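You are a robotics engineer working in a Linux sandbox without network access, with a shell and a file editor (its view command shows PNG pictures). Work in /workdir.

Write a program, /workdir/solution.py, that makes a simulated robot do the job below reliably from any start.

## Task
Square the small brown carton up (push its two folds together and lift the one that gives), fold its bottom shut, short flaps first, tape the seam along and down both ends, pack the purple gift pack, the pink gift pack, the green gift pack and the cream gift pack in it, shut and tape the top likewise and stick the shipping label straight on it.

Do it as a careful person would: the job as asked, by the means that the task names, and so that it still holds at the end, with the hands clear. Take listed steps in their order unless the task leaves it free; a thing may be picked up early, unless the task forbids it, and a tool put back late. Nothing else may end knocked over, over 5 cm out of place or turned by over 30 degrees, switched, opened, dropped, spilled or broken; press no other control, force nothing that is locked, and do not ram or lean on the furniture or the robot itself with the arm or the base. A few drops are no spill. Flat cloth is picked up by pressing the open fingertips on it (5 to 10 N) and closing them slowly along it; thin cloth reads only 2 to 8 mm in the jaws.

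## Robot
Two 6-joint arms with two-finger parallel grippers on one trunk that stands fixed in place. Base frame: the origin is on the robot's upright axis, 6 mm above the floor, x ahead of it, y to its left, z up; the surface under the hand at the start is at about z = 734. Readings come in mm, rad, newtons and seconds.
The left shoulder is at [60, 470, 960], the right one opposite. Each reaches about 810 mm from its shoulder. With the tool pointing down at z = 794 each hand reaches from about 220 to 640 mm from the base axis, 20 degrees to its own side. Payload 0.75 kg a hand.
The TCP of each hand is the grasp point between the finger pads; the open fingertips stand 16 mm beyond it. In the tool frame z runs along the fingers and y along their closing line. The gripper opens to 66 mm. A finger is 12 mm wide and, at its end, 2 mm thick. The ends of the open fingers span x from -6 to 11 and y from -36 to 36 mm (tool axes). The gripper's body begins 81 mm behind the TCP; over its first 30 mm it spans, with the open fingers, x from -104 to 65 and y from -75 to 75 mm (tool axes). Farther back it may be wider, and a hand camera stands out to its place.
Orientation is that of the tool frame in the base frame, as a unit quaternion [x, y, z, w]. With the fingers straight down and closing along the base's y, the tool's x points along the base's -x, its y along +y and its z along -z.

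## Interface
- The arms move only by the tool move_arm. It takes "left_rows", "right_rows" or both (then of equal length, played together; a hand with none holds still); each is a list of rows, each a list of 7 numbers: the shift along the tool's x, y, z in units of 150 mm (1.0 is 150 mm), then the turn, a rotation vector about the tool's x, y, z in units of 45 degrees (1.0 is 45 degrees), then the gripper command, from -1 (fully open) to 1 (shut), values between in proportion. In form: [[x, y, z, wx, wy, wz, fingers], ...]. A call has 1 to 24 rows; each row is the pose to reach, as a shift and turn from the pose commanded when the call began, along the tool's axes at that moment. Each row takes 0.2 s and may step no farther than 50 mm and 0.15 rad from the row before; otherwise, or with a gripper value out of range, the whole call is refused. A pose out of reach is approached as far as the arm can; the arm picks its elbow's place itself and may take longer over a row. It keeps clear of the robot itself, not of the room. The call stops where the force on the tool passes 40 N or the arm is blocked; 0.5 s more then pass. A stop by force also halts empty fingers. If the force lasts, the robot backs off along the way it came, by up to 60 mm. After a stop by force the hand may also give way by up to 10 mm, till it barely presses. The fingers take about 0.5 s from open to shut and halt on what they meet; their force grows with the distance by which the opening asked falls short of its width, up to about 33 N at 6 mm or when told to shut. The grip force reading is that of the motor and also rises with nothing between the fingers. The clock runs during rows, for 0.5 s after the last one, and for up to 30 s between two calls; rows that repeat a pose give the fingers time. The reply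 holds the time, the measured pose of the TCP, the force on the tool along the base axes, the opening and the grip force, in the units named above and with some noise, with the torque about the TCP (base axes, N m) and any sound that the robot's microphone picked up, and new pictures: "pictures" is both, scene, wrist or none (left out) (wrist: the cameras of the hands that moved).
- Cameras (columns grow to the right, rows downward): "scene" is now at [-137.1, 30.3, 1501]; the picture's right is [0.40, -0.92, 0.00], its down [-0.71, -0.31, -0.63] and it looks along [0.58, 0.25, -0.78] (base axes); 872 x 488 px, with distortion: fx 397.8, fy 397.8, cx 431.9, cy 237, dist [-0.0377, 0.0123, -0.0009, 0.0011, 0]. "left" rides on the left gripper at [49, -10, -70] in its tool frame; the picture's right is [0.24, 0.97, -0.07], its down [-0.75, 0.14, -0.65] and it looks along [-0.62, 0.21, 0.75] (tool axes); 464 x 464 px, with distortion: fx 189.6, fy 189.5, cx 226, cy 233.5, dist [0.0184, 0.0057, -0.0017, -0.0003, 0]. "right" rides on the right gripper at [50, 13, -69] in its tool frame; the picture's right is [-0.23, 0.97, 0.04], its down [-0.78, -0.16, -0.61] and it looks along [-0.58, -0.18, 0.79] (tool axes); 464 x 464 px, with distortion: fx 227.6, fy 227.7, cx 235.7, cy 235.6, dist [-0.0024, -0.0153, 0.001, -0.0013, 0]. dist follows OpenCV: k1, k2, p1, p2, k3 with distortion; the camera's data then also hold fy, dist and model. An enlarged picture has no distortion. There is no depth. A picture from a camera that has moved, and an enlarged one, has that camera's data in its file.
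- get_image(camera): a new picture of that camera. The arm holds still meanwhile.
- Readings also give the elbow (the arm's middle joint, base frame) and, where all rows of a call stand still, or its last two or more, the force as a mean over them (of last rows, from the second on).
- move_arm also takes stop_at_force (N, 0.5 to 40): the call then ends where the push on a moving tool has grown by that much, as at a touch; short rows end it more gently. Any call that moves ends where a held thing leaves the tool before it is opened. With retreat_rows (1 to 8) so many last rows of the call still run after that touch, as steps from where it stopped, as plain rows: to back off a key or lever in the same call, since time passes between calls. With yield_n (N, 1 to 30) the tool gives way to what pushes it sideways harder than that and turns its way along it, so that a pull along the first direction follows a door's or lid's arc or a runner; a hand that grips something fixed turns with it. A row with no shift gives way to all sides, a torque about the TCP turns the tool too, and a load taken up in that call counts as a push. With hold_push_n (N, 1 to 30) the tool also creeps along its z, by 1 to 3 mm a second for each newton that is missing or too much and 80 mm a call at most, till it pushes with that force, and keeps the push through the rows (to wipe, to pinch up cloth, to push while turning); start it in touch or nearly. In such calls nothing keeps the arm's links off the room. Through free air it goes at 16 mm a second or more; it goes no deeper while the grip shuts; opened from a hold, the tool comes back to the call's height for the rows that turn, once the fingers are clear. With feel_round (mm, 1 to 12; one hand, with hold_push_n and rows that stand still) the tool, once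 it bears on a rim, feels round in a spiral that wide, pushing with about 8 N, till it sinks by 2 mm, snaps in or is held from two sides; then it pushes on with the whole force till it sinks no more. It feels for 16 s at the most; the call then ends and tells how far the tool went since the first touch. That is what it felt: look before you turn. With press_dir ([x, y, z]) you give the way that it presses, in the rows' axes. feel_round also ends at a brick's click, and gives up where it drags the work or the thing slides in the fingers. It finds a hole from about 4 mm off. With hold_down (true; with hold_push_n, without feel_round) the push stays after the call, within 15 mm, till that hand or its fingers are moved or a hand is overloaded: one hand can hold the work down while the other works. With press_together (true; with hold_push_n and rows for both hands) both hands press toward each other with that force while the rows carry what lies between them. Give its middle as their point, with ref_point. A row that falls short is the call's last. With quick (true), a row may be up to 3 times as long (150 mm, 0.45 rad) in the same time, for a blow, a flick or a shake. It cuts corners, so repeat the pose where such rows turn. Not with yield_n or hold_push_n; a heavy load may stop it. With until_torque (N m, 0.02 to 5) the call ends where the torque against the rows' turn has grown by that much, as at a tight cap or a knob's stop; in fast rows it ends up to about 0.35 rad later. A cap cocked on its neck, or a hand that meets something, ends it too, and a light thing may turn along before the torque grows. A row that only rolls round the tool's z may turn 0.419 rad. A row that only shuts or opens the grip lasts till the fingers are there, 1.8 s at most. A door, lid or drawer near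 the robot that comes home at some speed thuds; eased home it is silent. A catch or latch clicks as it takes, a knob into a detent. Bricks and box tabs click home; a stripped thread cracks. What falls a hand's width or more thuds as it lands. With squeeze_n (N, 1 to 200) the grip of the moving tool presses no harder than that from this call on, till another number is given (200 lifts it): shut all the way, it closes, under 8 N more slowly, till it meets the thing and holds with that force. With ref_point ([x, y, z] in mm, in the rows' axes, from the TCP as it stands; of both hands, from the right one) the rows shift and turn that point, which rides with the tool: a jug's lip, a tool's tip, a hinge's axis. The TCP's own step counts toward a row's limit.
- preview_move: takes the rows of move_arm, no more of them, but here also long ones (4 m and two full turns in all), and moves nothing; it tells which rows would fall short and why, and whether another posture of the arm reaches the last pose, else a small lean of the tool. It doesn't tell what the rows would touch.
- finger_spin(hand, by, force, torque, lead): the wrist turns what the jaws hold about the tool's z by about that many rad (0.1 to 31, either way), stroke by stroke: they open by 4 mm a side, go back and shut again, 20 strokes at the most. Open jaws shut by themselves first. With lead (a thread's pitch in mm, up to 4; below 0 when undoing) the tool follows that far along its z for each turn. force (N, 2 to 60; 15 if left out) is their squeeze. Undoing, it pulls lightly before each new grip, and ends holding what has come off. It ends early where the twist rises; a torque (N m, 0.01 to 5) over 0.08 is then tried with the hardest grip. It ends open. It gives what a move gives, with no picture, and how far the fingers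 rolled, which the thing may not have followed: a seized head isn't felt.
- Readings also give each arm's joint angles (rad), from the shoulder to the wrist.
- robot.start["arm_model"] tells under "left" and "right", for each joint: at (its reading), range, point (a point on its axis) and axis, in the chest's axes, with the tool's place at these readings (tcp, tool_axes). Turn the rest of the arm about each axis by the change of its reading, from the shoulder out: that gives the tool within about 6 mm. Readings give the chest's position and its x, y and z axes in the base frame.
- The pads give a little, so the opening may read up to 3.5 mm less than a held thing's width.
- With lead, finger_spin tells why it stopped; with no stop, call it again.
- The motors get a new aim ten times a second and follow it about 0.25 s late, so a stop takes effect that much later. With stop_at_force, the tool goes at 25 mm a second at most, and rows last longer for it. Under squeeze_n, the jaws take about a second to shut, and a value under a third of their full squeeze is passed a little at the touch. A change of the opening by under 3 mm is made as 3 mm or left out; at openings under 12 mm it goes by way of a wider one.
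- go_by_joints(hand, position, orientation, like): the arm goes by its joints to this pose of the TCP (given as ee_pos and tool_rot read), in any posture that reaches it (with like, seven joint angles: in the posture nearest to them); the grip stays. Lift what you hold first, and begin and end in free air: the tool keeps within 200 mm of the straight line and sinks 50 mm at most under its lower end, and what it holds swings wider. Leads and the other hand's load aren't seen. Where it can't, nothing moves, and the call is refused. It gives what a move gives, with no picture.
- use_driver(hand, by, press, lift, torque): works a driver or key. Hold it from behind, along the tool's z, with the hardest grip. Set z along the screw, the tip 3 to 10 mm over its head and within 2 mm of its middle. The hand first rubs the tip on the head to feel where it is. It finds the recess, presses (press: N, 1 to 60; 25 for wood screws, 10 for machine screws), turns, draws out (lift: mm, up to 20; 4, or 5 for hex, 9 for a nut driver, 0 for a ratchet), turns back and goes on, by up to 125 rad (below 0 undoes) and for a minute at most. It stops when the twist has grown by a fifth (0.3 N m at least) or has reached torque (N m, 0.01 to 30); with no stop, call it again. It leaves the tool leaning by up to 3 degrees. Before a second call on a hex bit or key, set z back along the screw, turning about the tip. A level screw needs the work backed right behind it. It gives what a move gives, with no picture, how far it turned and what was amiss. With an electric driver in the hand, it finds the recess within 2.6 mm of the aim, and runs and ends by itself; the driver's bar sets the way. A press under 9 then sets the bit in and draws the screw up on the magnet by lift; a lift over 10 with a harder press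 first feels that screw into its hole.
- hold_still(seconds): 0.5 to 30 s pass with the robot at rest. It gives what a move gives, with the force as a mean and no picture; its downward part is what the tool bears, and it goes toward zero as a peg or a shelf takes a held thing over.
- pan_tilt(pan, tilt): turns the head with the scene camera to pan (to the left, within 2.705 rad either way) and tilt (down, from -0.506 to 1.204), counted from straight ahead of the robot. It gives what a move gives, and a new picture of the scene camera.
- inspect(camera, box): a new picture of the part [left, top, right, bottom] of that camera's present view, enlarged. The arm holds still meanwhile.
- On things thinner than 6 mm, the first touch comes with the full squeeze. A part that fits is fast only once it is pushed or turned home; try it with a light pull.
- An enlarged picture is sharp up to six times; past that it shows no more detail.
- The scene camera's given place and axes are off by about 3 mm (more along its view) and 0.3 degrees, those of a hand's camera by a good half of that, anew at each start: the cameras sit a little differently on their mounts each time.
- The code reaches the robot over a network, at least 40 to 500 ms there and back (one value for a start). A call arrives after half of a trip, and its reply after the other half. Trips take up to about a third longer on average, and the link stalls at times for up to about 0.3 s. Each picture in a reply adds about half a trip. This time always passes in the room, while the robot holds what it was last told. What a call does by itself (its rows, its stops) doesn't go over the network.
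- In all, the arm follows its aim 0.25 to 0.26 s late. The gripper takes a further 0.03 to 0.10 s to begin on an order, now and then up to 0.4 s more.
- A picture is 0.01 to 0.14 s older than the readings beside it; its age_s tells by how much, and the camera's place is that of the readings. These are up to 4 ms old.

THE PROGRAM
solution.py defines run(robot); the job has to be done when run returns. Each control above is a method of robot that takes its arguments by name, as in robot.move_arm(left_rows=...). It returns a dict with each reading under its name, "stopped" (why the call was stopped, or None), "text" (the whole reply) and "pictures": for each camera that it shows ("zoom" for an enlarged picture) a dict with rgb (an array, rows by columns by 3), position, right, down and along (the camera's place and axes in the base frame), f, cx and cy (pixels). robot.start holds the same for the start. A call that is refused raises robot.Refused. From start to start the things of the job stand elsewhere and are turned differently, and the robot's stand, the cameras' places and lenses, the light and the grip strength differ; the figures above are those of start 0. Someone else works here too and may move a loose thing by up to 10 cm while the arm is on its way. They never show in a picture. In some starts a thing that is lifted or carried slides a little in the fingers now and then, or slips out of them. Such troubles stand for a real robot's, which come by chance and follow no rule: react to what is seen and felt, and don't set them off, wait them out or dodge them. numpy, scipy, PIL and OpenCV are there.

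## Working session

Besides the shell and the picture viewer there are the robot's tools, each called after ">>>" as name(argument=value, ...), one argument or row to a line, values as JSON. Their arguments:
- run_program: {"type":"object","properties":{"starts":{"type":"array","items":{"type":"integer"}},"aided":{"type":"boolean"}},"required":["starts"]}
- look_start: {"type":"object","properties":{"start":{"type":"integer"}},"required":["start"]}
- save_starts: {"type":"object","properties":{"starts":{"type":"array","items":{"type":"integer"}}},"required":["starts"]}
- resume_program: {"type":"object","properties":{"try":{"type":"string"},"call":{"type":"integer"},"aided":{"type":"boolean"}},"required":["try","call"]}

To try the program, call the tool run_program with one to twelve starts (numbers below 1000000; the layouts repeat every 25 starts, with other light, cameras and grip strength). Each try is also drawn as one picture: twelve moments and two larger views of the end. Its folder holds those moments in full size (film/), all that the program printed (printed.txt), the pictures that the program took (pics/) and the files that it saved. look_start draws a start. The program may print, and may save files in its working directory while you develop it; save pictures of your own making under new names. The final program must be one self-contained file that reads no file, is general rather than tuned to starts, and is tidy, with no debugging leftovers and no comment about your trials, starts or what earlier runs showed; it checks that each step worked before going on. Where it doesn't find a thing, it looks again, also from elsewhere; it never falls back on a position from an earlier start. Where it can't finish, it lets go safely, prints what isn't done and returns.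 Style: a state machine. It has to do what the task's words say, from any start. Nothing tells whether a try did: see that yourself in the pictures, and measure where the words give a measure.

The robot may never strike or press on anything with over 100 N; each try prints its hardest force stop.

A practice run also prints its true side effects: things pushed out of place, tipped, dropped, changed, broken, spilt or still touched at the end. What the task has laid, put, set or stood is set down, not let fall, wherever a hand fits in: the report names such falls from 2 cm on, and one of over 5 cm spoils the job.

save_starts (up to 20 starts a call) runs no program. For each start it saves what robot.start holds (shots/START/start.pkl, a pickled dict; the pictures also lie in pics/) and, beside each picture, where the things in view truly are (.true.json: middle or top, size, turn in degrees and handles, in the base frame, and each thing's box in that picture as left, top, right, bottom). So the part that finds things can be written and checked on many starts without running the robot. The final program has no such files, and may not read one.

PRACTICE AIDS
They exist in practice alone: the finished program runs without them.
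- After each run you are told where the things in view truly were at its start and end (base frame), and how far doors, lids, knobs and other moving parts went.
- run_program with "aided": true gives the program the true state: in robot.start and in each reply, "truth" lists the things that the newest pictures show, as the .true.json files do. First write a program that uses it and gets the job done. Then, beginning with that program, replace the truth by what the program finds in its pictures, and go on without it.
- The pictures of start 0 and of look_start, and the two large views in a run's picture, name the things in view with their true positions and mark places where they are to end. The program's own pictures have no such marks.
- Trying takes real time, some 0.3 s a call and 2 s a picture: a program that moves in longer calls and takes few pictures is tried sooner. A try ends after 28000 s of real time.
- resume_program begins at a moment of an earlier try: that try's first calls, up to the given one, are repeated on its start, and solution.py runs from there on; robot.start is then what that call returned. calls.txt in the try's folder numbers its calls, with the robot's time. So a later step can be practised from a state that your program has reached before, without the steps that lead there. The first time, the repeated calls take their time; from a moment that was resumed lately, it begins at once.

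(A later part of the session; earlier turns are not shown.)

```bash
cd /workdir && cat src/g_job.py
```

```text
# ---------------------------------------------------------------- the job

class Job:
    """The state machine. A state does one step, checks it and gives the next state."""

    OPENING, SQUARING, BOTTOM_UP, UPRIGHT, LABELLING = (380, 90), (380, 10, 0), (395, -25, 65), (384, 14, 65), (384, 85, 100)
    GUN_RAISED = np.radians([10, -10, 130, 0, -30, -10])
    SLOTS = {"purple": (52, 0, 13), "pink": (-8, 0, 8), "green": (61, 1, 15), "cream": (1, 1, 8)}
    TRIES = 4

    def __init__(self, robot):
        self.rig = Rig(robot, self.obstacles)
        self.eyes = Eyes(self.rig)
        self.bench = Bench(self.eyes)
        self.left, self.right = self.rig.arms
        self.gun_home = self.gun_grip = self.gun_width = self.label_grip = self.pack_way = None
        self.to_do = ["square the carton up", "shut and tape its bottom", *(f"pack the {c} gift pack" for c in self.SLOTS),
                      "shut and tape its top", "stick the label on"]
        self.state = self.again = self.survey
        self.failures = collections.Counter()

    def run(self):
        while self.state:
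            self.step()
        if self.to_do:
            print("Not done: " + "; ".join(self.to_do) + ".")

    def step(self):
        """Run one state. After trouble, let go and take the job up at `self.again`."""
        state = self.again = self.state
        try:
            self.state = state()
        except Trouble as trouble:
            print(f"{state.__name__}: {trouble}")
            self.failures[state.__name__, len(self.to_do)] += 1
            self.state = self.again if max(self.failures.values()) < self.TRIES else None
            self.let_go()

    def let_go(self):
        """Put down what the hands hold and draw them back; the left one stays on the lid if the taping goes on."""
        rig = self.rig
        for arm in [self.right] if self.state == self.take_gun else [self.right, self.left]:
            try:
                if arm.held and arm.width > 15:
                    self.lay_gun_down() if arm is self.right else self.lay_pack_back()
                arm.held, arm.load = [], 0.0
                rig.fingers([arm], max(OPEN, opening(arm.width + 25)), squeeze_n=200)
                if arm.pose.p[2] < self.bench.table + 300:
                    rig.move({arm: arm.pose.shifted(25 * Z - 50 * arm.pose.R[:, 2])}, mm=10)
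                rig.park(arm)
            except Trouble as trouble:
                print(f"letting go: {trouble}")

    def obstacles(self):
        return self.bench.obstacles()

    def station(self, place):
        """The carton as it is, moved to a place of work."""
        carton = self.bench.carton
        return replace(carton, frame=level(*place[:2], carton.frame.p[2], place[2]))

    def both(self, pose, *steps):
        """Ways for both hands, from a function of the hand's side (1 is left) and a step's numbers."""
        return {arm: [pose(side, *step) for step in steps] for arm, side in ((self.left, 1), (self.right, -1))}

    def look(self, arm, camera, target):
        """A view of a target by a hand's camera, from a given place."""
        poses = [Pose.placing((50, 0, -70), camera, aim(target - camera, x=Z) @ turn(Z, roll) @ turn(Y, 12)) for roll in range(0, 360, 30)]
        self.rig.begin(arm, *([pose] for pose in poses if self.rig.clearance(arm, [pose], self.obstacles(), arm.width).min() > 25))
        return self.eyes.wrist(arm)

    def drag(self, frame, there, middle, spread, check):
        """Slide the carton from one frame to another, under two fingertips on either side of its point `middle`."""
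        def tip(side, part, height):
            axes = aim(-Z * cos(10) - side * Y * sin(10), x=-X)
            return frame.toward(there, part) @ Pose.placing(TIP, middle + vec(0, side * spread, height), axes)

        self.rig.fingers(self.rig.arms, SHUT)
        for arm, way in self.both(tip, (0, 60), (0, 0), (1, 0)).items():
            self.rig.begin(arm, way)
        check()
        self.rig.move(self.both(tip, (0, 15)))
        self.rig.move(self.both(tip, (0, -12), (0.5, -12), (1, -12)), mm=7)
        self.rig.move(self.both(tip, (1, 60)))

    def check_unmoved(self):
        before = self.bench.carton.frame
        if self.bench.see_carton().frame.gap(before)[0] > 4:
            raise Trouble("the carton has been moved")

    def check_pinch(self, *arms):
        if not all(1 < arm.width < 5 for arm in arms):
            raise Trouble("a flap is not between the fingers")

    # ------------------------------------------------------------ getting ready

    def survey(self):
        bench = self.bench
        for arm in self.rig.arms:
            self.rig.move({arm: arm.pose.shifted(Z * max(0.0, 950 - arm.pose.p[2]))}, grip=OPEN)
            self.rig.park(arm)
        bench.white = white_tone(self.eyes.scene(Eyes.AHEAD), bench.table)
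        bench.see_flat_carton(measure_table=True)
        bench.pack_size = np.median([bench.see_pack(colour) for colour in self.SLOTS], axis=0)
        bench.see_gun()
        bench.see_label()
        return self.calibrate_arms

    def calibrate_arms(self):
        """Each hand looks at the things from four sides, which tells where it truly is."""
        rig, bench = self.rig, self.bench
        self.again = self.survey
        shots = []
        for arm, side in ((self.left, 1), (self.right, -1)):
            own = []
            for bearing, slant, roll in ((60, 35, 180), (100, 35, 90), (75, 45, 0), (35, 35, -80)):
                ahead = turn(Z, -side * bearing)[:, 0]
                axes = aim(ahead * sin(slant) - Z * cos(slant), x=ahead) @ turn(Z, side * roll)
                camera = bench.carton.frame.p - 370 * axes[:, 2]
                rig.begin(arm, *([Pose.placing((50, 0, -70), camera + back * unit(arm.shoulder - camera), axes @ turn(Y, 25))]
                                 for back in (0, 50, 100, -50)))
                own.append((arm.motors, rig.call("get_image", camera=arm.side)["pictures"][arm.side], arm.finger_blocks()))
            rig.park(arm)
            arm.camera_offset = camera_offset(arm, [View(picture, arm.forward(q).inverse()) for q, picture, _ in own])
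            shots += [(arm, q, View(picture, Pose(arm.forward(q).R @ arm.camera_offset), fingers)) for q, picture, fingers in own]
        things = [*bench.carton.blocks(), *bench.pack_blocks(), *moved(bench.gun, Gun.SHAPE),
                  *moved(bench.label, [*Label.EDGE, Label.FEEDER])]
        zeros, shift, share = calibrate(shots, things)
        before = bench.base
        bench.see_flat_carton()
        if share < 0.4 or bench.base.gap(before)[0] > 3:
            raise Trouble("the hands' pictures do not agree with the scene")
        for arm, zero in zeros.items():
            arm.zero = zero
        bench.base, self.eyes.shift = bench.base.shifted(shift), shift
        bench.table += shift[2]
        return self.place_carton

    # ------------------------------------------------------------ squaring the carton up

    def place_carton(self):
        """Slide the flat carton under two fingertips to where the hands have room beside its folds."""
        bench = self.bench
        bench.see_flat_carton()
        base, neighbours = bench.base, bench.neighbours()
        sheet = lattice(loop([(137, 122, 5), (137, -292, 5), (-137, -292, 5), (-137, 122, 5)]))
        hands = lattice([box((-25, 15), (130, 175), (35, 35)), box((-30, 20), (-358, -300), (55, 55))])
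        liked = level(*self.OPENING, bench.table)
        frames = [liked.shifted(by).turned(Z, yaw) for by in grid(30, 80, 10) for yaw in range(-4, 13, 4)]
        least = min(5, distances(base @ sheet, neighbours).min())
        frames = [f for f in frames if distances(base.toward(f, 0.5) @ sheet, neighbours).min() >= least]
        there = bench.roomiest(liked, [base, *frames], np.concatenate([sheet, hands]))
        if np.abs(there @ sheet - base @ sheet).max() < 12 or self.failures["place_carton", len(self.to_do)] > 1:
            return self.open_carton
        self.drag(base, there, (-35, -85, 8), 160, self.check_flat_carton)
        self.rig.park(self.left, self.right)
        bench.see_flat_carton()
        if np.abs(there @ sheet - bench.base @ sheet).max() > 20:
            raise Trouble("the carton did not slide with the hands")
        return self.open_carton

    def check_flat_carton(self):
        bench = self.bench
        seen, share = slide([self.eyes.close(bench.carton.blocks())], Carton.lying(Pose(), 2).blocks(), bench.base)
        if share < 0.35 or seen.gap(bench.base)[0] > 4:
            raise Trouble("the carton has been moved")

    def open_carton(self):
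        """Push the right fold, at the height of its crease, against the left hand, and lift it as it gives."""
        rig, bench, left, right = self.rig, self.bench, self.left, self.right
        self.again = self.check_opened
        along = bench.base.R[:, 1]

        def tip(side, at, lean):
            return Pose.placing((2, -2 * side, 16), at, aim(-Z * cos(lean) - side * along * sin(lean), y=along))

        def beside(side, height):
            return tip(side, bench.base @ (-5, 219 * side - 86, height), 23 + 5 * side)

        def edge():
            return right.pose @ (2, 2, 16)

        for arm, way in self.both(beside, (90,), (0,)).items():
            rig.begin(arm, way)
        rig.move(self.both(beside, (50,)), grip=SHUT)
        self.check_flat_carton()
        rig.move(self.both(beside, (18,)), mm=12)
        for arm in (left, right):
            if not rig.touch(arm, -40 * Z) or abs((arm.pose @ TIP)[2] - bench.table) > 9:
                raise Trouble("a fingertip did not come down on the bench")
        start = edge() + Z * (7.5, 6.0, 8.5)[self.failures["check_opened", len(self.to_do)] % 3]
        rig.play({left: [left.command.shifted(-4 * Z)]})
        rig.move({right: [tip(-1, start - 5 * along, 24), tip(-1, start + 2 * along - 2 * Z, 24)]}, mm=3)
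        for _ in range(17):
            if -right.force @ along < 11:
                rig.play({right: [right.command.shifted(3 * along + 0.4 * Z * (start - edge()))]})
        if not 12 < (edge() - start) @ along < 42:
            raise Trouble("the hands did not meet the folds")
        crease, radius, arc = edge() + Carton.SHORT * along - 6 * Z, Carton.SHORT - 8, []
        rig.play({right: [right.command.shifted((Z + 0.4 * along) * lift) for lift in (8, 16, 22, 26)]})
        for angle in range(10, 78, 8):
            if np.linalg.norm(edge() - crease) < Carton.SHORT + 8:
                spoke = Z * sin(angle) - along * cos(angle)
                arc.append(tip(-1, crease + radius * spoke, 24))
                rig.play({right: right.commands(arc[-1:])})
                radius += np.clip((right.force @ spoke - np.interp(angle, (18, 42), (20, 10))) / 3, -3, 4)
        down = arc[:1:-1] if len(arc) > 6 else arc[::-1]
        rig.move({right: [*down, down[-1].shifted(10 * Z - 45 * along), down[-1].shifted(90 * Z - 60 * along)]}, mm=20)
        rig.move({left: left.pose.shifted(100 * Z + 20 * along)})
        return self.check_opened

    def check_opened(self):
        self.rig.park(self.left, self.right)
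        self.bench.see_lying_carton()
        self.again = self.place_carton
        if self.bench.carton.corner < 12:
            raise Trouble("the carton has not opened")
        return self.stand_carton

    def stand_carton(self):
        """Pinch the raised fold, and roll the carton onto its top flaps."""
        rig, bench, right = self.rig, self.bench, self.right
        self.again = self.check_opened
        across, along = bench.base.R.T[:2]
        corner = bench.carton.corner
        low = bench.base @ (0, 120, Carton.CARD)
        raised = low - Carton.LONG * along + Carton.SHORT * (Z * sin(corner) - along * cos(corner))

        def fork(at, slope, deep, over=0):
            ahead, up = along * cos(slope) - Z * sin(slope), along * sin(slope) + Z * cos(slope)
            return Pose.placing(TIP, at + deep * ahead + over * up - 20 * across, aim(ahead * cos(20) + across * sin(20), y=up))

        def sheet(roll, slope, lift):
            middle = low - 205 * cos(slope) * along + Z * (lift + 205 * sin(slope) + 133 * sin(roll) * cos(slope))
            return Pose(middle, turn(across, -slope) @ aim(Z * sin(roll) - across * cos(roll), y=along))

        grip = sheet(0, 20, 0).inverse() @ fork(low, 20, -368)
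        rolling = [sheet(*step) @ grip for step in ((0, 20, 0), (20, 14, 12), (45, 8, 15), (70, 3, 15), (90, 0, 15), (90, 0, -5))]
        for slope in (28, 35, 42, 48, 55):
            entry = [fork(raised, slope, -60, 5), fork(raised, slope, 0, 10), fork(raised, slope, 30, slope / 2.7), rolling[0]]
            if rig.clearance(right, entry, bench.neighbours(), 66).min() > 6:
                break
        rig.fingers([right], OPEN)
        rig.begin(right, entry + rolling)
        rig.move({right: entry}, mm=15)
        rig.fingers([right], SHUT)
        if not 4 < right.width < 16:
            raise Trouble("the fold is not between the fingers")
        self.again = self.check_standing
        bench.carton = Carton(sheet(90, 0, 0).shifted(-20 * across), 25.0)
        rig.move({right: rolling[1:]}, mm=10, rad=0.08)
        rig.move({right: rolling[-1].shifted(5 * Z)}, mm=0.5, ease=OPEN)
        rig.move({right: right.pose.shifted(30 * Z - 90 * along)}, mm=10)
        return self.check_standing

    def check_standing(self):
        self.again = self.check_opened
        self.rig.park(self.left, self.right)
        self.bench.see_carton(reach=64)
        return self.square_carton

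    def square_carton(self):
        """With a short flap in each hand, bend the corners past square and back."""
        rig, bench = self.rig, self.bench
        self.again = self.check_standing
        carton, there = bench.carton, self.station(self.SQUARING)

        def pinch(side, part, corner, lift):
            held = Carton(carton.frame.toward(there.frame, part), corner)
            return held.pinch("left" if side > 0 else "right", -12, 55 + lift, side)

        bending = [(0, carton.corner, 12), (0.5, max(60, carton.corner), 12), (1, 95, 12), (1, 132, 12), (1, 92, 12), (1, 92, -2)]
        rig.fingers(rig.arms, opening(min(40, 97 * sin(carton.corner))))
        for arm, way in self.both(pinch, (0, carton.corner, 55), *bending).items():
            rig.begin(arm, way)
        self.check_unmoved()
        rig.move(self.both(pinch, (0, carton.corner, 40)))
        rig.move(self.both(pinch, (0, carton.corner, 0)), mm=8)
        rig.fingers(rig.arms, SHUT)
        self.check_pinch(*rig.arms)
        bench.carton = replace(there, corner=80.0)
        rig.move(self.both(pinch, *bending), mm=12)
        self.check_pinch(*rig.arms)
        bench.carton = replace(there, corner=91.0)
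        return self.fold_bottom_short_flaps

    # ------------------------------------------------------------ folding

    def fold_bottom_short_flaps(self):
        """Push both short flaps far in, so that they spring back no higher than level."""
< truncated lines 292-471 >
... self.rig.move({self.right: [seam @ Pose.placing(Gun.ROLLER, place, aim(-Y, x=X * cos(slope) - Z * sin(slope))) @ self.gun_grip
                                    for *place, slope in steps]}, mm=mm, rad=min(0.08, mm / 100), onward=onward)
        return self.rig.heard

    def press_roller(self, pried, steps):
        """Go through the steps till the gun's handle pries the jaws open by so many mm; gives the last one."""
        for step in steps:
            self.roll(step)
            if self.right.width >= self.gun_width + pried:
                break
        return step

    def lay_tape(self):
        """Roll the tape up the far end, along the seam and down the near end, and tip the gun to cut it."""
        rig, left, carton = self.rig, self.left, self.bench.carton
        self.again = self.take_gun
        self.roll((162, -60, 6, 88), (160, 0, -34, 90), (158, 0, -62, 91), mm=12)
        far = self.press_roller(0.35, [(x, 0, -62, 91) for x in range(112, 95, -4)])[0]
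        if "rip" not in self.roll((far, 0, -16, 90)):
            self.roll((165, 0, -14, 88), (165, -60, 30, 88), mm=12)
            raise Trouble("the tape did not take")
        self.roll((106, 0, 0, 82), (104, 0, -8, 60), (98, 0, -20, 45), (43, 0, -21, 45))
        aside = carton.poke(90, 36, 0, 65)
        rig.move({left: [left.pose.shifted(15 * Z), aside.shifted(15 * Z), aside.shifted(-3 * Z)]}, mm=8)
        rig.press(left, 20)
        self.roll((-40, 0, -21, 45), (-112, 0, -21, 38), (-135, 0, -18, 33), (-150, 0, -16, 29))
        near = self.press_roller(1.3, [(-126, 0, -15, 29), (-116, 0, -9, 29), *[(x, 0, -4, 29) for x in range(-111, -95, 4)]])[0]
        self.roll((near, 0, -40, 29))
        for slope in (38, 44, 50, 56):
            if "snap" in self.roll((near - 6, 0, -45, slope)):
                break
        self.roll((-160, 0, -45, 45), (-178, 0, 10, 45), mm=6)
        self.roll((-185, -30, 45, 60), (-100, -200, 60, 75), mm=12)
        return self.put_gun_back

    def lay_gun_down(self):
        rig, right = self.rig, self.right
        rig.travel(right, self.GUN_RAISED)
        (above, behind, hand), joints = self.gun_way(self.gun_home, 120)
        rig.travel(right, joints)
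        rig.move({right: hand}, mm=8)
        right.held, right.load = [], 0.0
        rig.fingers([right], opening(34))
        rig.move({right: [behind, above]}, mm=20)
        self.bench.gun = self.gun_home

    def put_gun_back(self):
        self.again = self.check_tape
        self.lay_gun_down()
        self.rig.move({self.left: [self.left.pose.shifted(40 * Z), self.left.pose.shifted(150 * (Y + Z))]})
        self.rig.park(self.left, self.right)
        self.bench.see_gun()
        return self.check_tape

    def check_tape(self):
        """The tape has to cover the whole seam and reach well down both ends."""
        bench = self.bench
        carton = bench.see_carton(replace(bench.carton, upper=(90, 90, 70, 70)), loose=(2, 3))
        view, down = self.eyes.close(carton.blocks()[4:8]), range(12, 38, 5)
        seam = find_tape(view, carton.seam, range(-110, 111, 5)).all(1)
        if seam.mean() < 0.25 and min(carton.upper[2:]) < 80:
            self.again = self.spread_flaps if carton.lower else self.fold_bottom_long_flaps
            raise Trouble("the long flaps have come up")
        bench.carton = replace(carton, upper=(90,) * 4)
        near, far = (carton.seam @ Pose(123.5 * way * X, aim(way * X, x=-Z)) for way in (-1, 1))
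        near = find_tape(view, near, down).any(1)
        far = find_tape(self.look(self.right, far @ (-90, -30, 110), far @ (25, 0, 0)), far, down).any(1)
        self.rig.park(self.right)
        self.again = self.hold_lid
        if seam.mean() < 0.92 or min(near.mean(), far.mean()) < 0.8:
            raise Trouble(f"tape covers {seam.mean():.0%} of the seam, {near.mean():.0%} and {far.mean():.0%} of the ends")
        self.tick("shut and tape its top" if carton.lower else "shut and tape its bottom")
        return self.clear_feeder if carton.lower else self.flip_carton

    # ------------------------------------------------------------ packing

    def flip_carton(self):
        """Hold the carton between both hands' tips and roll it over."""
        rig, bench = self.rig, self.bench
        carton = bench.see_carton()
        self.again = self.check_flipped

        def tip(side, out, lift, roll, frame=carton.frame):
            ahead = -side * X * cos(10) - Z * sin(10)
            axes = turn(ahead, -side * (roll + 55)) @ aim(ahead, x=Z)
            return frame @ Pose.placing(TIP, (side * (89 + out), 0, lift - 27), axes)

        bulk = [tip(side, out, -28, 180, Pose()) @ self.left.points(0) for side in (1, -1) for out in (-10, 20)]
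        bulk.append(lattice([box((-89, 89), (-124, 124), (-120, -120))]))
        there = bench.roomiest(carton.frame, [carton.frame.shifted(by) for by in grid(40, 50, 10)], np.concatenate(bulk))
        over = [(-17, 0, 0), *[(-17, 78, roll) for roll in range(0, 181, 45)], (-17, 30, 180, there), (-17, -31, 180, there)]
        rig.fingers(rig.arms, SHUT)
        for arm, way in self.both(tip, (50, 60, 0), *over).items():
            rig.begin(arm, way)
        rig.move(self.both(tip, (12, 0, 0)), mm=20)
        rig.settle({self.left: tip(1, 12, 0, 0), self.right: tip(-1, 12, 0, 0)}, 3)
        rig.move(self.both(tip, *over), mm=10, rad=0.1)
        bench.carton = replace(carton, frame=there)
        rig.move(self.both(tip, (15, -28, 180, there), (50, 100, 180, there)), mm=10)
        return self.check_flipped

    def check_flipped(self):
        bench = self.bench
        self.again = self.flip_carton
        frame = bench.carton.frame
        self.rig.park(self.left, self.right)
        bench.see_carton(Carton(level(*frame.p[:2], bench.table + Carton.LID, frame.yaw), 180 - bench.carton.corner, lower=90.0))
        return self.spread_flaps

    def spread_flaps(self):
        """Bend both long flaps outward to make room for the hand, and bring the carton within its reach."""
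        rig = self.rig
        carton, there = self.bench.see_carton(loose=(2, 3)), self.station(self.UPRIGHT)
        rig.fingers(rig.arms, opening(45))
        ways = {}
        for arm, side, fold in ((self.left, "back", carton.upper[3]), (self.right, "front", carton.upper[2])):
            steps = [(0, fold, 125), (0, fold, 50), *[(k / 4, fold - (65 + fold) * k / 4, 50) for k in (1, 2, 3, 4)],
                     (1, -49, 50), (1, -32, 50), (1, -32, 125)]
            ways[arm] = rig.begin(arm, *([replace(carton, frame=carton.frame.toward(there.frame, part)).pinch(side, 0, out, facing, lean, bend)
                                          for part, bend, out in steps] for lean in (0, -10, 10, -20, 20) for facing in (1, -1)))
        rig.move({arm: way[1] for arm, way in ways.items()}, mm=15)
        rig.fingers(rig.arms, SHUT)
        self.check_pinch(*rig.arms)
        self.bench.carton = there.folded({2: -28, 3: -28})
        rig.move({arm: way[2:-1] for arm, way in ways.items()}, mm=6)
        rig.fingers(rig.arms, OPEN)
        rig.move({arm: way[-1] for arm, way in ways.items()}, mm=15)
        rig.park(*rig.arms)
        if max(self.bench.see_carton(loose=(2, 3)).upper[2:]) > -18:
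            raise Trouble("the long flaps do not stay spread")
        return self.pack_gift if self.bench.packs else self.fold_top_flaps

    def pack_grasp(self, top):
        """The best way to take a pack: the hand in the pack's frame, and its way down."""
        bench, left, height = self.bench, self.left, self.bench.pack_size[2]
        near = [bench.PLATFORM, *bench.carton.blocks()]
        options = []
        for frame in (f for f in (top, top.turned(Z, 180)) if f.R[1, 0] > -0.3):
            for lean, roll in itertools.product((12, 18, 24), range(-21, 28, 3)):
                grip = Pose.placing(TIP, (-14, 0, 9 - height), aim(-Z * cos(lean) - X * sin(lean), x=X))
                hand = (frame @ grip).turned(frame.R[:, 0], -roll, frame @ grip @ TIP)
                hand = hand.shifted(Z * max(0, 33 * abs(sin(roll)) - 6) - frame.R[:, 1] * roll / 9)
                stretch = np.linalg.norm(hand @ (0, 0, -left.HAND) + 50 * Z - left.shoulder)
                room = self.rig.clearance(left, [hand, hand.shifted(50 * Z)], near, 66).min()
                liked = np.interp(top.p[0], (480, 560), (0, 6))
                cost = abs(roll - liked) + lean / 2 + 3 * max(0, 12 - room) + 5 * max(0, stretch - 592)
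                options.append((cost, grip, [hand.shifted(50 * Z), hand]))
        return min(options, key=lambda option: option[0])[1:]

    def pack_gift(self):
        """Take the next pack and lay it in the carton."""
        rig, bench, left = self.rig, self.bench, self.left
        colour = next(c for c in self.SLOTS if c in bench.packs)
        along, layer, roll = self.SLOTS[colour]
        _, width, height = bench.pack_size
        shape = Pack.shape(bench.pack_size)
        carton = bench.see_carton()
        bench.see_pack(colour)
        rig.fingers([left], OPEN)
        rig.begin(left, self.pack_grasp(bench.packs[colour])[1])
        grip, self.pack_way = self.pack_grasp(bench.still_there(left, shape, bench.packs[colour]))
        rig.move({left: self.pack_way}, mm=8)
        rig.fingers([left], SHUT, squeeze_n=14)
        if not width - 6 < left.width < width + 12:
            raise Trouble(f"the {colour} gift pack is not between the fingers")
        left.held = moved(grip.inverse(), shape)
        rig.move({left: self.pack_way[0].shifted(20 * unit(left.shoulder - left.pose.p))}, mm=10)

        def hand(y, z, tilt=0.0):
            return carton.frame @ Pose((0, y, z + width / 2 * sin(tilt)), turn(X, tilt)) @ grip

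        rest = (layer + 1) * height - 45
        above = hand(0.55 * along, height + 145).turned(carton.frame.R[:, 1], 15)
        rig.travel(left, left.postures(above)[0])
        self.check_unmoved()
        rig.move({left: hand(0.55 * along, height + 65)}, mm=20)
        expected = left.pose @ grip.inverse()
        seen, share = find_held([self.eyes.wrist(left).unprinted(expected.p)], shape, expected, grip.p, (6, 1, 4, 2, 10, 2))
        if share > 0.4:
            grip = Pose(seen.inverse() @ left.pose.p, grip.R)
        rig.move({left: [hand(0.55 * along, height + 65), hand(along, rest + 45, roll), hand(along, rest, roll)]}, mm=8)
        rig.settle({left: hand(along, rest, roll)}, 3)
        if left.width < width - 6:
            raise Trouble(f"the {colour} gift pack has slipped out")
        left.held = []
        rig.fingers([left], max(OPEN, opening(left.width + 9)))
        rig.move({left: [hand(along, rest + 45, roll), hand(0.55 * along, height + 100)]}, mm=15)
        laid = carton.frame @ Pose((0, along, rest))
        share = slide([self.eyes.wrist(left).unprinted(laid.p)], shape, laid, (12, 7, 4, 3))[1]
        rig.move({left: above})
        rig.park(left)
        if share < 0.3 and bench.pack_in(self.eyes.scene(), colour):
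            raise Trouble(f"the {colour} gift pack does not lie in the carton")
        del bench.packs[colour]
        self.tick(f"pack the {colour} gift pack")
        return self.pack_gift if bench.packs else self.fold_top_flaps

    def lay_pack_back(self):
        rig, left = self.rig, self.left
        if left.pose.gap(self.bench.carton.frame)[0] < 140:
            rig.move({left: left.pose.shifted(Z * (self.bench.table + 220 - left.pose.p[2]))}, mm=15)
        rig.begin(left, self.pack_way)
        rig.move({left: self.pack_way}, mm=8)

    # ------------------------------------------------------------ labelling

    def clear_feeder(self):
        """Slide the carton away from the label's feeder."""
        carton, there = self.bench.see_carton(), self.station(self.LABELLING)
        self.drag(carton.seam, there.seam, (0, 0, 0), 72, self.check_unmoved)
        self.bench.carton = there
        self.rig.park(self.left, self.right)
        if vec(*self.bench.see_carton().frame.gap(there.frame)) @ (1, 100) > 50:
            raise Trouble("the carton did not slide with the hands")
        return self.take_label

    def take_label(self):
        """Pinch the end of the label that stands out from its feeder, and peel it off."""
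        rig, bench, right = self.rig, self.bench, self.right
        bench.see_label()
        near = [*bench.carton.blocks(), *moved(bench.gun, Gun.BULK)]

        def grip(slope, facing):
            return Pose.placing(TIP, (15 - Label.LENGTH / 2, 0, -3), aim(X * cos(slope) - Z * sin(slope), x=Y * facing))

        def way(label, hand):
            return [label @ hand @ Pose((0, 0, -45)), label @ hand, label @ hand.shifted((-30, 0, 25)), label @ hand.shifted((-90, 0, 160))]

        slopes = [s for s in range(25, 70, 5) if rig.clearance(right, way(bench.label, grip(s, 1)), near, 24).min() > 10] or [70]
        rig.fingers([right], opening(24), squeeze_n=200)
        hand = bench.label.inverse() @ rig.begin(right, *(way(bench.label, grip(s, f)) for s in slopes for f in (1, -1)))[1]
        poses = way(bench.still_there(right, [*Label.EDGE, Label.FEEDER], bench.label), hand)
        rig.move({right: poses[1]}, mm=8)
        rig.settle({right: poses[1]})
        rig.fingers([right], SHUT)
        rig.move({right: poses[2:]}, mm=8)
        self.label_grip, right.held = np.sign(hand.R[1, 0]), [box((-40, 40), (-50, 50), (0, 115))]
        self.eyes.wrist(right)
        return self.stick_label

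    def stick_label(self):
        """Lay the label down from its free end on, beside the tape, and wipe it on."""
        rig, left, right = self.rig, self.left, self.right
        place = self.bench.see_carton().seam @ Pose((3, -45, 0))

        def hand(slope, lift=0.0, back=0.0):
            at = (57 - 99 * cos(slope) - back, 0, 3 + lift + 99 * sin(slope))
            return place @ Pose.placing(TIP, at, aim(X * cos(36) - Z * sin(36), x=Y * self.label_grip))

        def finger(x, lift):
            return place @ Pose.placing((-4, 0, 16), (x, 0, lift), aim(-Y * sin(50) - Z * cos(50), x=Z))

        rig.begin(right, [hand(45, 80), hand(0)])
        rig.move({right: hand(45, 25)}, mm=20)
        self.eyes.close(moved(place, Label.EDGE), 80)
        rig.move({right: [hand(slope) for slope in (45, 30, 15, 0)]}, mm=5)
        rig.begin(left, [finger(35, 60), finger(35, 0)])
        rig.move({left: [finger(35, 15), finger(35, -8)]}, mm=6, grip=SHUT)
        right.held = []
        rig.move({right: hand(0, 4)}, mm=1, ease=opening(10))
        rig.move({right: [hand(0, 8, 30), hand(0, 60, 80)]}, mm=5)
        rig.park(right)
        rig.move({left: [finger(*step) for step in ((-54, -8), (-54, 15), (0, 15), (0, -8), (54, -8), (54, 60))]}, mm=6)
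        rig.park(left)
        self.bench.see_carton()
        self.tick("stick the label on")
        return None

    def tick(self, item):
        if item in self.to_do:
            self.to_do.remove(item)


def run(robot):
    Job(robot).run()
```

```bash
cd /workdir && sed -n 288,475p src/g_job.py
```

```text
    # ------------------------------------------------------------ folding

    def fold_bottom_short_flaps(self):
        """Push both short flaps far in, so that they spring back no higher than level."""
        rig, carton = self.rig, self.bench.carton
        self.again = self.check_bottom_short_flaps

        def pad(side, fold, width=4.0, out=None, along=24):
            tilt = np.interp(fold, (0, 90, 100, 120, 140, 160), (0, -30, -30, -12, 0, 8))
            return carton.pad("left" if side > 0 else "right", fold, out or np.interp(fold, (90, 150), (57, 50)),
                              -along * side, side, tilt, -side * min(fold, 140) / 7, width)

        if self.left.grip != SHUT:
            rig.fingers(rig.arms, opening(40))
            for arm, way in self.both(pad, (0, 40, 120), (100, 40)).items():
                rig.begin(arm, way)
        rig.move(self.both(pad, (0, 40)), mm=3, ease=opening(40))
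        self.bench.carton = carton.folded({0: 90, 1: 90})
        rig.move(self.both(pad, *[(fold, 40) for fold in range(10, 101, 10)]), mm=8)
        rig.move(self.both(pad, (110, 20), (120,)), mm=4, ease=SHUT)
        rig.move(self.both(pad, (130,), (143,), (156,), (168,), (175,)), mm=6)
        rig.move(self.both(pad, (140,), (115,), (90,), (30, 4, 130)))
        return self.check_bottom_short_flaps

    def check_bottom_short_flaps(self):
        self.rig.park(self.left, self.right)
        carton = self.bench.see_carton(loose=(0, 1))
        self.again = self.fold_bottom_short_flaps
        if min(carton.upper[:2]) < 82 or abs(carton.corner - 90) > 6:
            raise Trouble("the short flaps do not stay down")
        self.tick("square the carton up")
        return self.turn_carton

    def turn_carton(self):
        """Turn the carton by a long flap, so that each hand faces one long flap."""
        rig, left, carton, there = self.rig, self.left, self.bench.see_carton(), self.station(self.BOTTOM_UP)

        def pinch(part, out, facing):
            return replace(carton, frame=carton.frame.toward(there.frame, part)).pinch("back", 30, out, facing, -30)

        rig.fingers([left], opening(40))
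        way = rig.begin(left, *([pinch(*step, facing) for step in ((0, 130), (0, 50), (0.5, 52), (1, 50), (1, 130))] for facing in (1, -1)))
        rig.move({left: way[1]}, mm=15)
        rig.fingers([left], SHUT)
        self.check_pinch(left)
        self.bench.carton = there
        rig.move({left: way[2:4]}, mm=12, rad=0.08)
        rig.fingers([left], opening(40))
        rig.move({left: [way[4], way[4].shifted(150 * Y)]})
        if abs(wrapped(self.bench.see_carton().frame.yaw - there.frame.yaw)) > 8:
            raise Trouble("the carton did not turn with the hand")
        return self.fold_bottom_long_flaps

    def fold_bottom_long_flaps(self):
        """Each hand folds a long flap with one finger while the other backs the wall."""
        rig, left, right = self.rig, self.left, self.right
        carton = self.bench.see_carton(loose=(2, 3))
        outward = carton.frame.R[:, 0]
        rig.fingers(rig.arms, OPEN)
        ways = {}
        for arm, side, sign in ((left, "back", 1), (right, "front", -1)):
            options = [[carton.fork(side, fold, 52, 0, facing, swing=swing) for fold in (-10, 0, 15, 30, 45, 60, 75, 90, 96)]
                       for swing in (0, 12, -12) for facing in (1, -1)]
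            ways[arm] = rig.begin(arm, *([way[0].shifted(50 * sign * outward + 15 * Z), *way] for way in options))
        rig.move({arm: way[1] for arm, way in ways.items()}, mm=15)
        self.bench.carton = carton.folded({2: 45, 3: 45})
        rig.move({arm: way[2:] for arm, way in ways.items()}, mm=5)
        rig.press(right, 14)
        rig.move({left: [ways[left][5], ways[left][5].shifted(90 * outward + 60 * Z)]}, mm=20)
        self.bench.see_carton(carton.folded({2: 90, 3: 45}), loose=(3,))
        return self.hold_lid

    def fold_top_flaps(self):
        """Fold the short flaps, and while the left hand holds the near one, the right long flap over them."""
        rig, left, right = self.rig, self.left, self.right
        carton = self.bench.see_carton(loose=(2, 3, 0, 1))
        outward = carton.frame.R[:, 0]

        def pad(side, fold, out=None):
            out = out or np.interp(fold, (96, 150), (57, 50))
            if side > 0:
                return carton.pad("left", fold, out, -25, -1, -15 if fold < 100 else 3, 10)
            return carton.pad("right", fold, out, np.interp(fold, (110, 150), (-5, 24)), -1, np.interp(fold, (140, 160), (0, 8)), 20)

        rig.fingers(rig.arms, SHUT, squeeze_n=200)
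        for arm, way in self.both(pad, (-12, 115), (-18, 60), (96,)).items():
            rig.begin(arm, way)
        rig.move(self.both(pad, (-18, 60)), mm=15)
        self.bench.carton = carton.folded({0: 50, 1: 80})
        rig.move(self.both(pad, *[(fold,) for fold in range(0, 97, 12)]), mm=8)
        rig.move({left: pad(1, 104), right: pad(-1, 120)}, mm=4)
        rig.press(left, 14)
        rig.move({right: [pad(-1, fold) for fold in (130, 145, 160, 172)]}, mm=6)
        rig.move({right: [*(pad(-1, fold) for fold in (140, 115, 90)), pad(-1, 30, 110), pad(-1, 30, 130).shifted(-160 * outward)]})
        carton = self.bench.see_carton(carton.folded({0: 106, 1: 90}), loose=(1,))
        if carton.upper[1] < 78:
            raise Trouble("the far short flap does not stay down")
        rig.move({left: [carton.pad("left", fold, 74, -25, -1, 5, 10).turned(Z, -30) for fold in (88, 100)]}, mm=5)
        rig.press(left, 14)
        way = [carton.fork("front", fold, np.interp(fold, (0, 60), (64, 52)), -25, -1, 27) for fold in (-40, -20, *range(0, 91, 15), 96)]
        rig.fingers([right], OPEN)
        rig.begin(right, [way[0].shifted(30 * (Z - outward)), *way])
        rig.move({right: way[0]}, mm=15)
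        rig.move({right: way[1:]}, mm=5)
        rig.press(right, 14)
        rig.move({left: [left.pose.shifted(130 * Z + 20 * outward), left.pose.shifted(140 * Z + 200 * outward)]}, mm=20)
        self.bench.see_carton(carton.folded({0: 90, 1: 90, 2: 90}), loose=(3,))
        return self.hold_lid

    def hold_lid(self):
        """The left hand folds its long flap and takes over the other one too."""
        rig, left, right, carton = self.rig, self.left, self.right, self.bench.carton
        self.again = self.check_tape
        outward = carton.frame.R[:, 0]
        steps = [(fold, 69, 55) for fold in np.linspace(min(38, carton.upper[3] - 12), 78, 6)]
        way = [carton.poke(fold, out, 30, slope) for fold, out, slope in (*steps, (84, 80, 60), (86, 100, 65), (93, 100, 65))]
        rig.fingers([left], SHUT)
        rig.begin(left, [way[0].shifted(50 * outward + 30 * Z), *way])
        rig.move({left: way[0]}, mm=15)
        rig.move({left: way[1:]}, mm=6)
        rig.press(left, 20)
        if right.pose.gap(carton.frame)[0] < 200:
            rig.move({right: right.pose.shifted(80 * Z - 120 * outward)})
        rig.park(right)
        if min(self.bench.see_carton(replace(carton, upper=(90,) * 4), loose=() if carton.upper[3] == 90 else (2, 3)).upper[2:]) < 82:
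            raise Trouble("the long flaps are not down")
        return self.take_gun

    # ------------------------------------------------------------ taping

    def gun_way(self, gun, height, joints=None):
        """A way down to the lying gun, turned a little where the wrist needs it, and the joints at its beginning."""
        for angle in (0, 3, -3, 6, -6, 9, -9, 12, -12):
            hand = (gun @ Gun.GRIP).turned(Z, angle)
            way = [hand.shifted(gun.R @ (-8, 0, height)), hand.shifted(gun.R @ (-8, 0, 4)), hand]
            start = self.right.postures(way[0])[0] if joints is None else self.right.solve(way[0], joints)
            if self.right.leeway(way, start) > 0.02:
                return way, start
        raise Trouble("the tape gun's place is out of reach")

    def take_gun(self):
        rig, bench, right = self.rig, self.bench, self.right
        rig.fingers([right], opening(50))
        bench.see_gun()
        rig.travel(right, self.gun_way(bench.gun, 70)[1])
        gun = bench.still_there(right, Gun.SHAPE, bench.gun)
        (above, behind, hand), _ = self.gun_way(gun, 110, right.joints)
        rig.move({right: [behind, hand]}, mm=10)
        rig.settle({right: hand})
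        rig.fingers([right], SHUT)
        if abs(right.width - 23) > 5:
            raise Trouble("the gun's handle is not between the fingers")
        self.gun_home, self.gun_grip, self.gun_width, bench.gun = self.gun_home or gun, Gun.GRIP, right.width, None
        right.held = [solid for droop in (0, 28) for solid in moved(Gun.GRIP.turned(Y, -droop).inverse(), Gun.BULK)]
        right.load = 4.0
        rig.move({right: above}, mm=12)
        rig.travel(right, self.GUN_RAISED)
        return self.straighten_gun

    def straighten_gun(self):
        """Where the gun's weight has turned it in the fingers, turn it back against the carton's side."""
        self.again = self.take_gun
        self.roll((70, -240, 10, 80), mm=20, onward=False)
        if self.see_gun_in_hand() > 5:
            self.gun_grip = Gun.GRIP
            self.roll((70, -230, -25, 85), (70, -106, -25, 85), (100, -140, -10, 85), mm=8)
        self.roll((138, -135, 35, 80), mm=15)
        if abs(self.see_gun_in_hand()) > 12:
            raise Trouble("the tape gun sits askew in the hand")
        return self.lay_tape

    def see_gun_in_hand(self):
        """Measure how the hand holds the gun; gives the degrees by which it has drooped."""
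        right = self.right
        gun, share = find_held([self.eyes.wrist(right)], Gun.SHAPE, right.pose @ Gun.GRIP.inverse(), Gun.GRIP @ (0, 0, 5), (4, 1, 4, 2, 10, 5))
        if share < 0.4:
            raise Trouble("the tape gun does not sit in the hand")
        self.gun_grip = gun.inverse() @ right.pose
        return math.degrees(rotvec(Gun.GRIP.R @ self.gun_grip.R.T)[1])

    def roll(self, *steps, mm=4.0, onward=True):
        """Take the gun's roller through places in the seam's frame, each with the handle's slope; gives what was heard."""
        seam, self.rig.heard = self.bench.carton.seam, ""
        self.rig.move({self.right: [seam @ Pose.placing(Gun.ROLLER, place, aim(-Y, x=X * cos(slope) - Z * sin(slope))) @ self.gun_grip
                                    for *place, slope in steps]}, mm=mm, rad=min(0.08, mm / 100), onward=onward)
        return self.rig.heard

    def press_roller(self, pried, steps):
```

```bash
cd /workdir && cat src/b_arms.py
```

```text
# ---------------------------------------------------------------- arms

class Trouble(Exception):
    """A step did not work."""


class Arm:
    """One arm: its kinematics, the zero errors and the lag of its joints, and its commanded pose."""

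    UPPER, FORE, HAND, CROOK = 305.8, 300.0, 199.7, 0.1959
    LOW = vec(-3.05, -1.81, 0.22, -3.05, -1.83, -3.05)
    HIGH = vec(3.05, 1.22, 3.10, 3.05, 2.19, 3.05)
    LAG = vec(0.004, 0.001, 0.001, 0.004, 0.005, 0.004)
    SOFT = vec(0.0, 5.5, 3.0, 15.0, 10.0, 40.0) * 1e-6
    PARKED = vec(0, -0.45, 1.95, 0, 1.64, 0)
    BODY = [box((-35, 20), (-75, 75), (-105, -81)), box((20, 64), (-24, 24), (-105, -67)),
            box((-110, -35), (-22, 22), (-134, -92)), box((-30, 30), (-30, 30), (-228, -105))]
    BODY_POINTS = lattice(BODY)
    FINGER_EDGE = np.array([(13.7, 43.7, -4), (10.1, 33.6, 16), (0.3, 33.1, 16), (-16.3, 37.7, -30)])

    def __init__(self, side, reply):
        self.side = side
        sign = -1.0 if side == "left" else 1.0
        self.signs = vec(sign, 1, 1, sign, 1, sign)
        self.shoulder = vec(60, -470 * sign, 960)
        self.zero = np.zeros(6)
        self.camera_offset = np.zeros(3)
        self.grip, self.load, self.held = OPEN, 0.0, []
        self.read(reply)
        self.command = self.goal = self.reading

    def read(self, reply):
        quaternion = reply[self.side + "_tool_rot"]
        self.reading = Pose(reply[self.side + "_ee_pos"], Rotation.from_quat(quaternion).as_matrix())
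        self.motors = self.solve(self.reading, np.delete(reply[self.side + "_joint angles"], 2))
        self.force = np.array(reply[self.side + "_force"])
        self.torque = np.array(reply[self.side + "_wrist_torque"])
        self.width = reply[self.side + "_width"]

    @property
    def joints(self):
        return self.motors + self.zero

    @property
    def pose(self):
        return self.forward(self.joints)

    def chain(self, joints):
        """The frames of the upper arm, the forearm, the wrist and the tool."""
        q = joints * self.signs
        waist = from_rotvec(Z * q[0])
        upper = Pose(self.shoulder, waist @ from_rotvec(Y * (q[1] + self.CROOK)))
        fore = Pose(upper @ (0, 0, self.UPPER), waist @ from_rotvec(Y * (q[1] + q[2])) @ from_rotvec(Z * q[3]))
        wrist = fore @ Pose((0, 0, self.FORE), from_rotvec(Y * q[4]))
        return upper, fore, wrist, wrist @ Pose((0, 0, self.HAND), from_rotvec(Z * q[5]))

    def forward(self, joints):
        return self.chain(joints)[-1]

    def finger_blocks(self):
        steps = (((-12, 18), 11, 14), ((-34, -12), 19, 34), ((-77, -34), 30, 54))
        inner = self.width / 2 + 1
        return moved(self.pose, [box((-x, x), (k * inner, k * (inner + y)), zs) for zs, x, y in steps for k in (1, -1)])

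    def blocks(self):
        """Cuboids that hold the whole arm."""
        upper, fore, _, tool = self.chain(self.joints)
        half = self.width / 2
        hand = [box((-10, 18), (-half - 14, half + 14), (-8, 22)), box((-30, 30), (-half - 36, half + 36), (-81, -8))]
        hand += [solid * np.r_[1 + 6 / np.linalg.norm(solid[:, :3], axis=0), 1] for solid in self.BODY]
        return [*moved(upper, box((-55, 55), (-50, 50), (-130, 345))),
                *moved(fore, box((-42, 42), (-48, 48), (-40, 325))), *moved(tool, hand)]

    def points(self, width):
        """Points of the hand and of what it holds, in the tool's frame."""
        rims = ((0, 2, 16), (10, 2, 16), (-8, 12, -5), (14, 12, -5), (-17, 22, -30), (20, 22, -30), (0, 36, -60))
        fingers = [(x, side * (width / 2 + y), z) for x, y, z in rims for side in (1, -1)]
        return np.concatenate([self.BODY_POINTS, fingers, *([lattice(self.held)] if self.held else [])])

    def droop(self, joints):
        """How far the joints sag under the arm's weight and its load, and how far friction holds them back."""
        upper, fore, wrist, tool = self.chain(joints)
        axes = np.array([Z, upper.R[:, 1], upper.R[:, 1], fore.R[:, 2], fore.R[:, 1], tool.R[:, 2]])
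        origins = np.array([upper.p, upper.p, fore.p, wrist.p, wrist.p, wrist.p])

        def levers(point):
            return np.cross(axes, point - origins)[:, 2] * self.signs * self.SOFT

        own = (4.5 * levers(wrist.p) + 3.6 * levers(tool.p)) * vec(1, 1, 0.8, 0.2, 0.2, 0)
        held = self.load * levers(tool @ (-60, 0, 20))
        return 0.85 * own + held, self.LAG + 0.9 * np.abs(own) + 0.25 * np.abs(held)

    def postures(self, pose):
        """The joint angles for a pose, with the wrist bent either way."""
        w = pose.p - self.HAND * pose.R[:, 2] - self.shoulder
        a, b = self.UPPER, self.FORE
        bend = math.acos(np.clip((w @ w - a * a - b * b) / (2 * a * b), -1, 1))
        lean = math.atan2(math.hypot(w[0], w[1]), w[2]) - math.atan2(b * math.sin(bend), a + b * math.cos(bend))
        base = [math.atan2(w[1], w[0]), lean - self.CROOK, bend + self.CROOK]
        M = (from_rotvec(Z * base[0]) @ from_rotvec(Y * (lean + bend))).T @ pose.R
        wrist = vec(math.atan2(M[1, 2], M[0, 2]), math.acos(np.clip(M[2, 2], -1, 1)), math.atan2(M[2, 1], -M[2, 0]))
        flipped = wrapped(vec(wrist[0] + math.pi, -wrist[1], wrist[2] + math.pi), 2 * math.pi)
        return [np.r_[base, q] * self.signs for q in (wrist, flipped)]

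    def solve(self, pose, near):
        """The joint angles for a pose, in the posture nearest to `near`."""
        both = [near + wrapped(q - near, 2 * math.pi) for q in self.postures(pose)]
        return min(both, key=lambda q: np.abs(q - near).sum())

    def leeway(self, way, joints):
        """How far (rad) the joints stay from their ends, and the wrist from straight, on a way that begins so."""
        track = [joints]
        for pose in between({self: way}, 40.0, 0.15)[self]:
            track.append(self.solve(pose, track[-1]))
        track = np.array(track) - self.zero
        jerk = np.abs(np.diff(track, axis=0)).max(initial=0.0)
        return min((track - self.LOW).min(), (self.HIGH - track).min(), np.abs(track[:, 4]).min() - 0.15, 1.0 - jerk)

    def commands(self, poses, start=None):
        """Poses to command so that the lagging joints pass through the given ones."""
        q = self.solve(start or self.pose, self.joints)
        lead = self.solve(self.command, self.motors) + self.zero - q
        out = []
        for pose in poses:
            step = self.solve(pose, q) - q
            q = q + step
            sag, lag = self.droop(q)
            full = sag + np.sign(step) * lag
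            lead = sag + (lead - sag) * np.exp(-np.abs(step).max() / 0.08)
            span = np.where((full - lead) * step > 0, 0.004, 0.05)
            lead = lead + (full - lead) * (1 - np.exp(-np.abs(step) / span))
            out.append(self.forward(q - self.zero + lead))
        return out

    def rows(self, commands, grips):
        back = self.command.inverse()
        steps = [back @ pose for pose in commands]
        return [[*(s.p / 150).tolist(), *(rotvec(s.R) / (math.pi / 4)).tolist(), float(g)] for s, g in zip(steps, grips)]

    def halted(self, on_line, commands):
        """Work out what is commanded after a stop."""
        self.command = self.reading
        if on_line and len(commands) > 1:
            along = commands[-1].p - commands[-2].p
            part = (self.reading.p - commands[-1].p) @ along / max(along @ along, 1e-6)
            self.command = commands[-1].shifted(part * along)


def opening(width):
    """The gripper command for this many millimetres."""
    return 1 - width / 33


class Rig:
    """The robot's controls, in terms of poses in the base frame. `obstacles()` gives cuboids to keep clear of."""

    def __init__(self, robot, obstacles):
        self.robot, self.obstacles = robot, obstacles
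        self.arms = self.left, self.right = Arm("left", robot.start), Arm("right", robot.start)
        self.heard = ""

    def call(self, name, **arguments):
        try:
            reply = getattr(self.robot, name)(**arguments)
        except self.robot.Refused as refusal:
            raise Trouble(f"the robot refused: {refusal}") from refusal
        if "left_ee_pos" in reply:
            for arm in self.arms:
                arm.read(reply)
        self.heard += "".join(re.findall("heard:.*", reply["text"]))
        return reply

    def move(self, ways, mm=35.0, rad=0.12, grip=None, onward=False, **options):
        """Move arms through their lists of poses, in step. True if a stop that was asked for ended it.

        With `onward` a way begins at the last goal and not where the arm is, so a push is kept up."""
        ways = {arm: [arm.goal if onward else arm.pose, *(way if isinstance(way, list) else [way])] for arm, way in ways.items()}
        for arm, way in ways.items():
            arm.goal, arm.grip = way[-1], arm.grip if grip is None else grip
        return self.play({arm: arm.commands(track, ways[arm][0]) for arm, track in between(ways, mm, rad).items()}, **options)

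    def play(self, commands, ease=None, **options):
        """Send commanded poses as rows, split so that no row and no call is too long. `ease` is the grip at the end."""
        tracks = between({arm: [arm.command, *poses] for arm, poses in commands.items()}, 45.0, 0.14)
        while any(tracks.values()):
            grips = {arm: np.linspace(arm.grip, arm.grip if ease is None else ease, len(track) + 1)[1:25]
                     for arm, track in tracks.items()}
            rows = {arm.side + "_rows": arm.rows(track[:24], grips[arm]) for arm, track in tracks.items()}
            reply = self.call("move_arm", **rows, **options)
            why = reply["stopped"] or ""
            done = int(next(iter(re.findall(r"in row (\d+)", why)), 24))
            for arm in self.arms:
                sent = [arm.command, *tracks.get(arm, [])[:done]]
                arm.command, arm.grip = sent[-1], grips.get(arm, [arm.grip])[:done][-1]
                if why:
                    arm.halted("row's line" in why, sent)
            if "row's line" in why:
                return True
            if why and not ("left the tool" in why and not any(arm.held for arm in tracks)):
                raise Trouble(why.split(";")[0])
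            if any(float(mm) > 15 or float(rad) > 0.15 for mm, rad in re.findall(r"short by (\S+) mm and (\S+) rad", reply["text"])):
                raise Trouble("a pose was out of reach")
            tracks = {arm: track[done - bool(why):] for arm, track in tracks.items()}
        return False

    def settle(self, goals, within=1.5):
        """Correct what is left between the arms and their goals."""
        for _ in range(2):
            off = {arm: goal for arm, goal in goals.items() if arm.pose.gap(goal)[0] > within}
            if off:
                self.move(off)

    def fingers(self, arms, grip, **options):
        for arm in arms:
            arm.grip = grip
        self.play({arm: [arm.command] * 3 for arm in arms}, **options)

    def touch(self, arm, by):
        """Go slowly until the tool meets something firm. True if it did."""
        return self.move({arm: arm.pose.shifted(by)}, mm=3.0, stop_at_force=10.0)

    def press(self, arm, newtons):
        """Lean down on what the hand touches."""
        for _ in range(5):
            missing = newtons - arm.force[2]
            if missing > 2:
                self.play({arm: [arm.command.shifted(-Z * min(8, missing / 2) * k / 3) for k in (1, 2, 3)]})

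    def clearance(self, arm, poses, obstacles, width):
        """How far the hand stays from each obstacle on its way through the poses."""
        points = arm.points(width)
        return np.min([distances(pose @ points, obstacles) for pose in [poses[0], *between({arm: poses}, 30.0, 0.2)[arm]]], axis=0)

    def travel(self, arm, joints):
        """Go by the joints, on the shortest of a few routes that keeps clear of everything."""
        start = arm.joints
        obstacles = [*self.obstacles(), *(self.right if arm is self.left else self.left).blocks()]

        def poses(stops):
            legs = [np.linspace(a, b, math.ceil(np.abs(b - a).max() / 0.09) + 1)[1:] for a, b in zip(stops, stops[1:])]
            return [arm.forward(q) for leg in legs for q in leg]

        def drawn_back(q, part):
            return np.r_[q[:3] + part * (arm.PARKED[:3] - q[:3]), q[3:]]

        ends = [self.clearance(arm, [pose], obstacles, arm.width) for pose in (arm.pose, arm.forward(joints))]
        wanted = np.minimum(np.min(ends, axis=0) - 2, 30)
        detours = [[]] + [[drawn_back(start, a), drawn_back(joints, b)]
                          for a, b in sorted(itertools.product((0, 0.3, 0.6, 1), repeat=2), key=sum)[1:]]
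        routes = []
        for detour in detours:
            route = poses([start, *detour, joints]) or [arm.pose]
            routes.append(((self.clearance(arm, route, obstacles, arm.width) - wanted).min(), route))
            if routes[-1][0] >= 0:
                break
        self.play({arm: arm.commands(max(routes, key=lambda r: r[0])[1])})
        if np.abs(arm.joints - joints).max() > 0.5:
            self.swing(arm, joints)

    def swing(self, arm, joints):
        """Let the robot take the arm into this posture."""
        pose = arm.forward(joints - arm.zero)
        reply = self.call("go_by_joints", hand=arm.side, position=pose.p.tolist(),
                          orientation=Rotation.from_matrix(pose.R).as_quat().tolist(),
                          like=np.insert(joints - arm.zero, 2, 0.0).tolist())
        arm.command = arm.reading if reply["stopped"] else pose

    def begin(self, arm, *ways):
        """Travel to the beginning of the way that suits the arm best, the earlier the better, and give that way."""
        options = [(way, q, arm.leeway(way, q), 0.003 * rank + 0.01 * np.abs(q - arm.joints).sum())
                   for rank, way in enumerate(ways) for q in arm.postures(way[0])]
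        options = [option for option in options if option[2] > 0]
        if not options:
            raise Trouble(f"the {arm.side} hand does not reach there")
        way, joints, _, _ = max(options, key=lambda option: min(option[2], 0.25) - option[3])
        self.travel(arm, joints)
        return way

    def park(self, *arms):
        for arm in arms:
            if np.abs(arm.joints - arm.PARKED).max() > 0.1:
                self.travel(arm, arm.PARKED)
```

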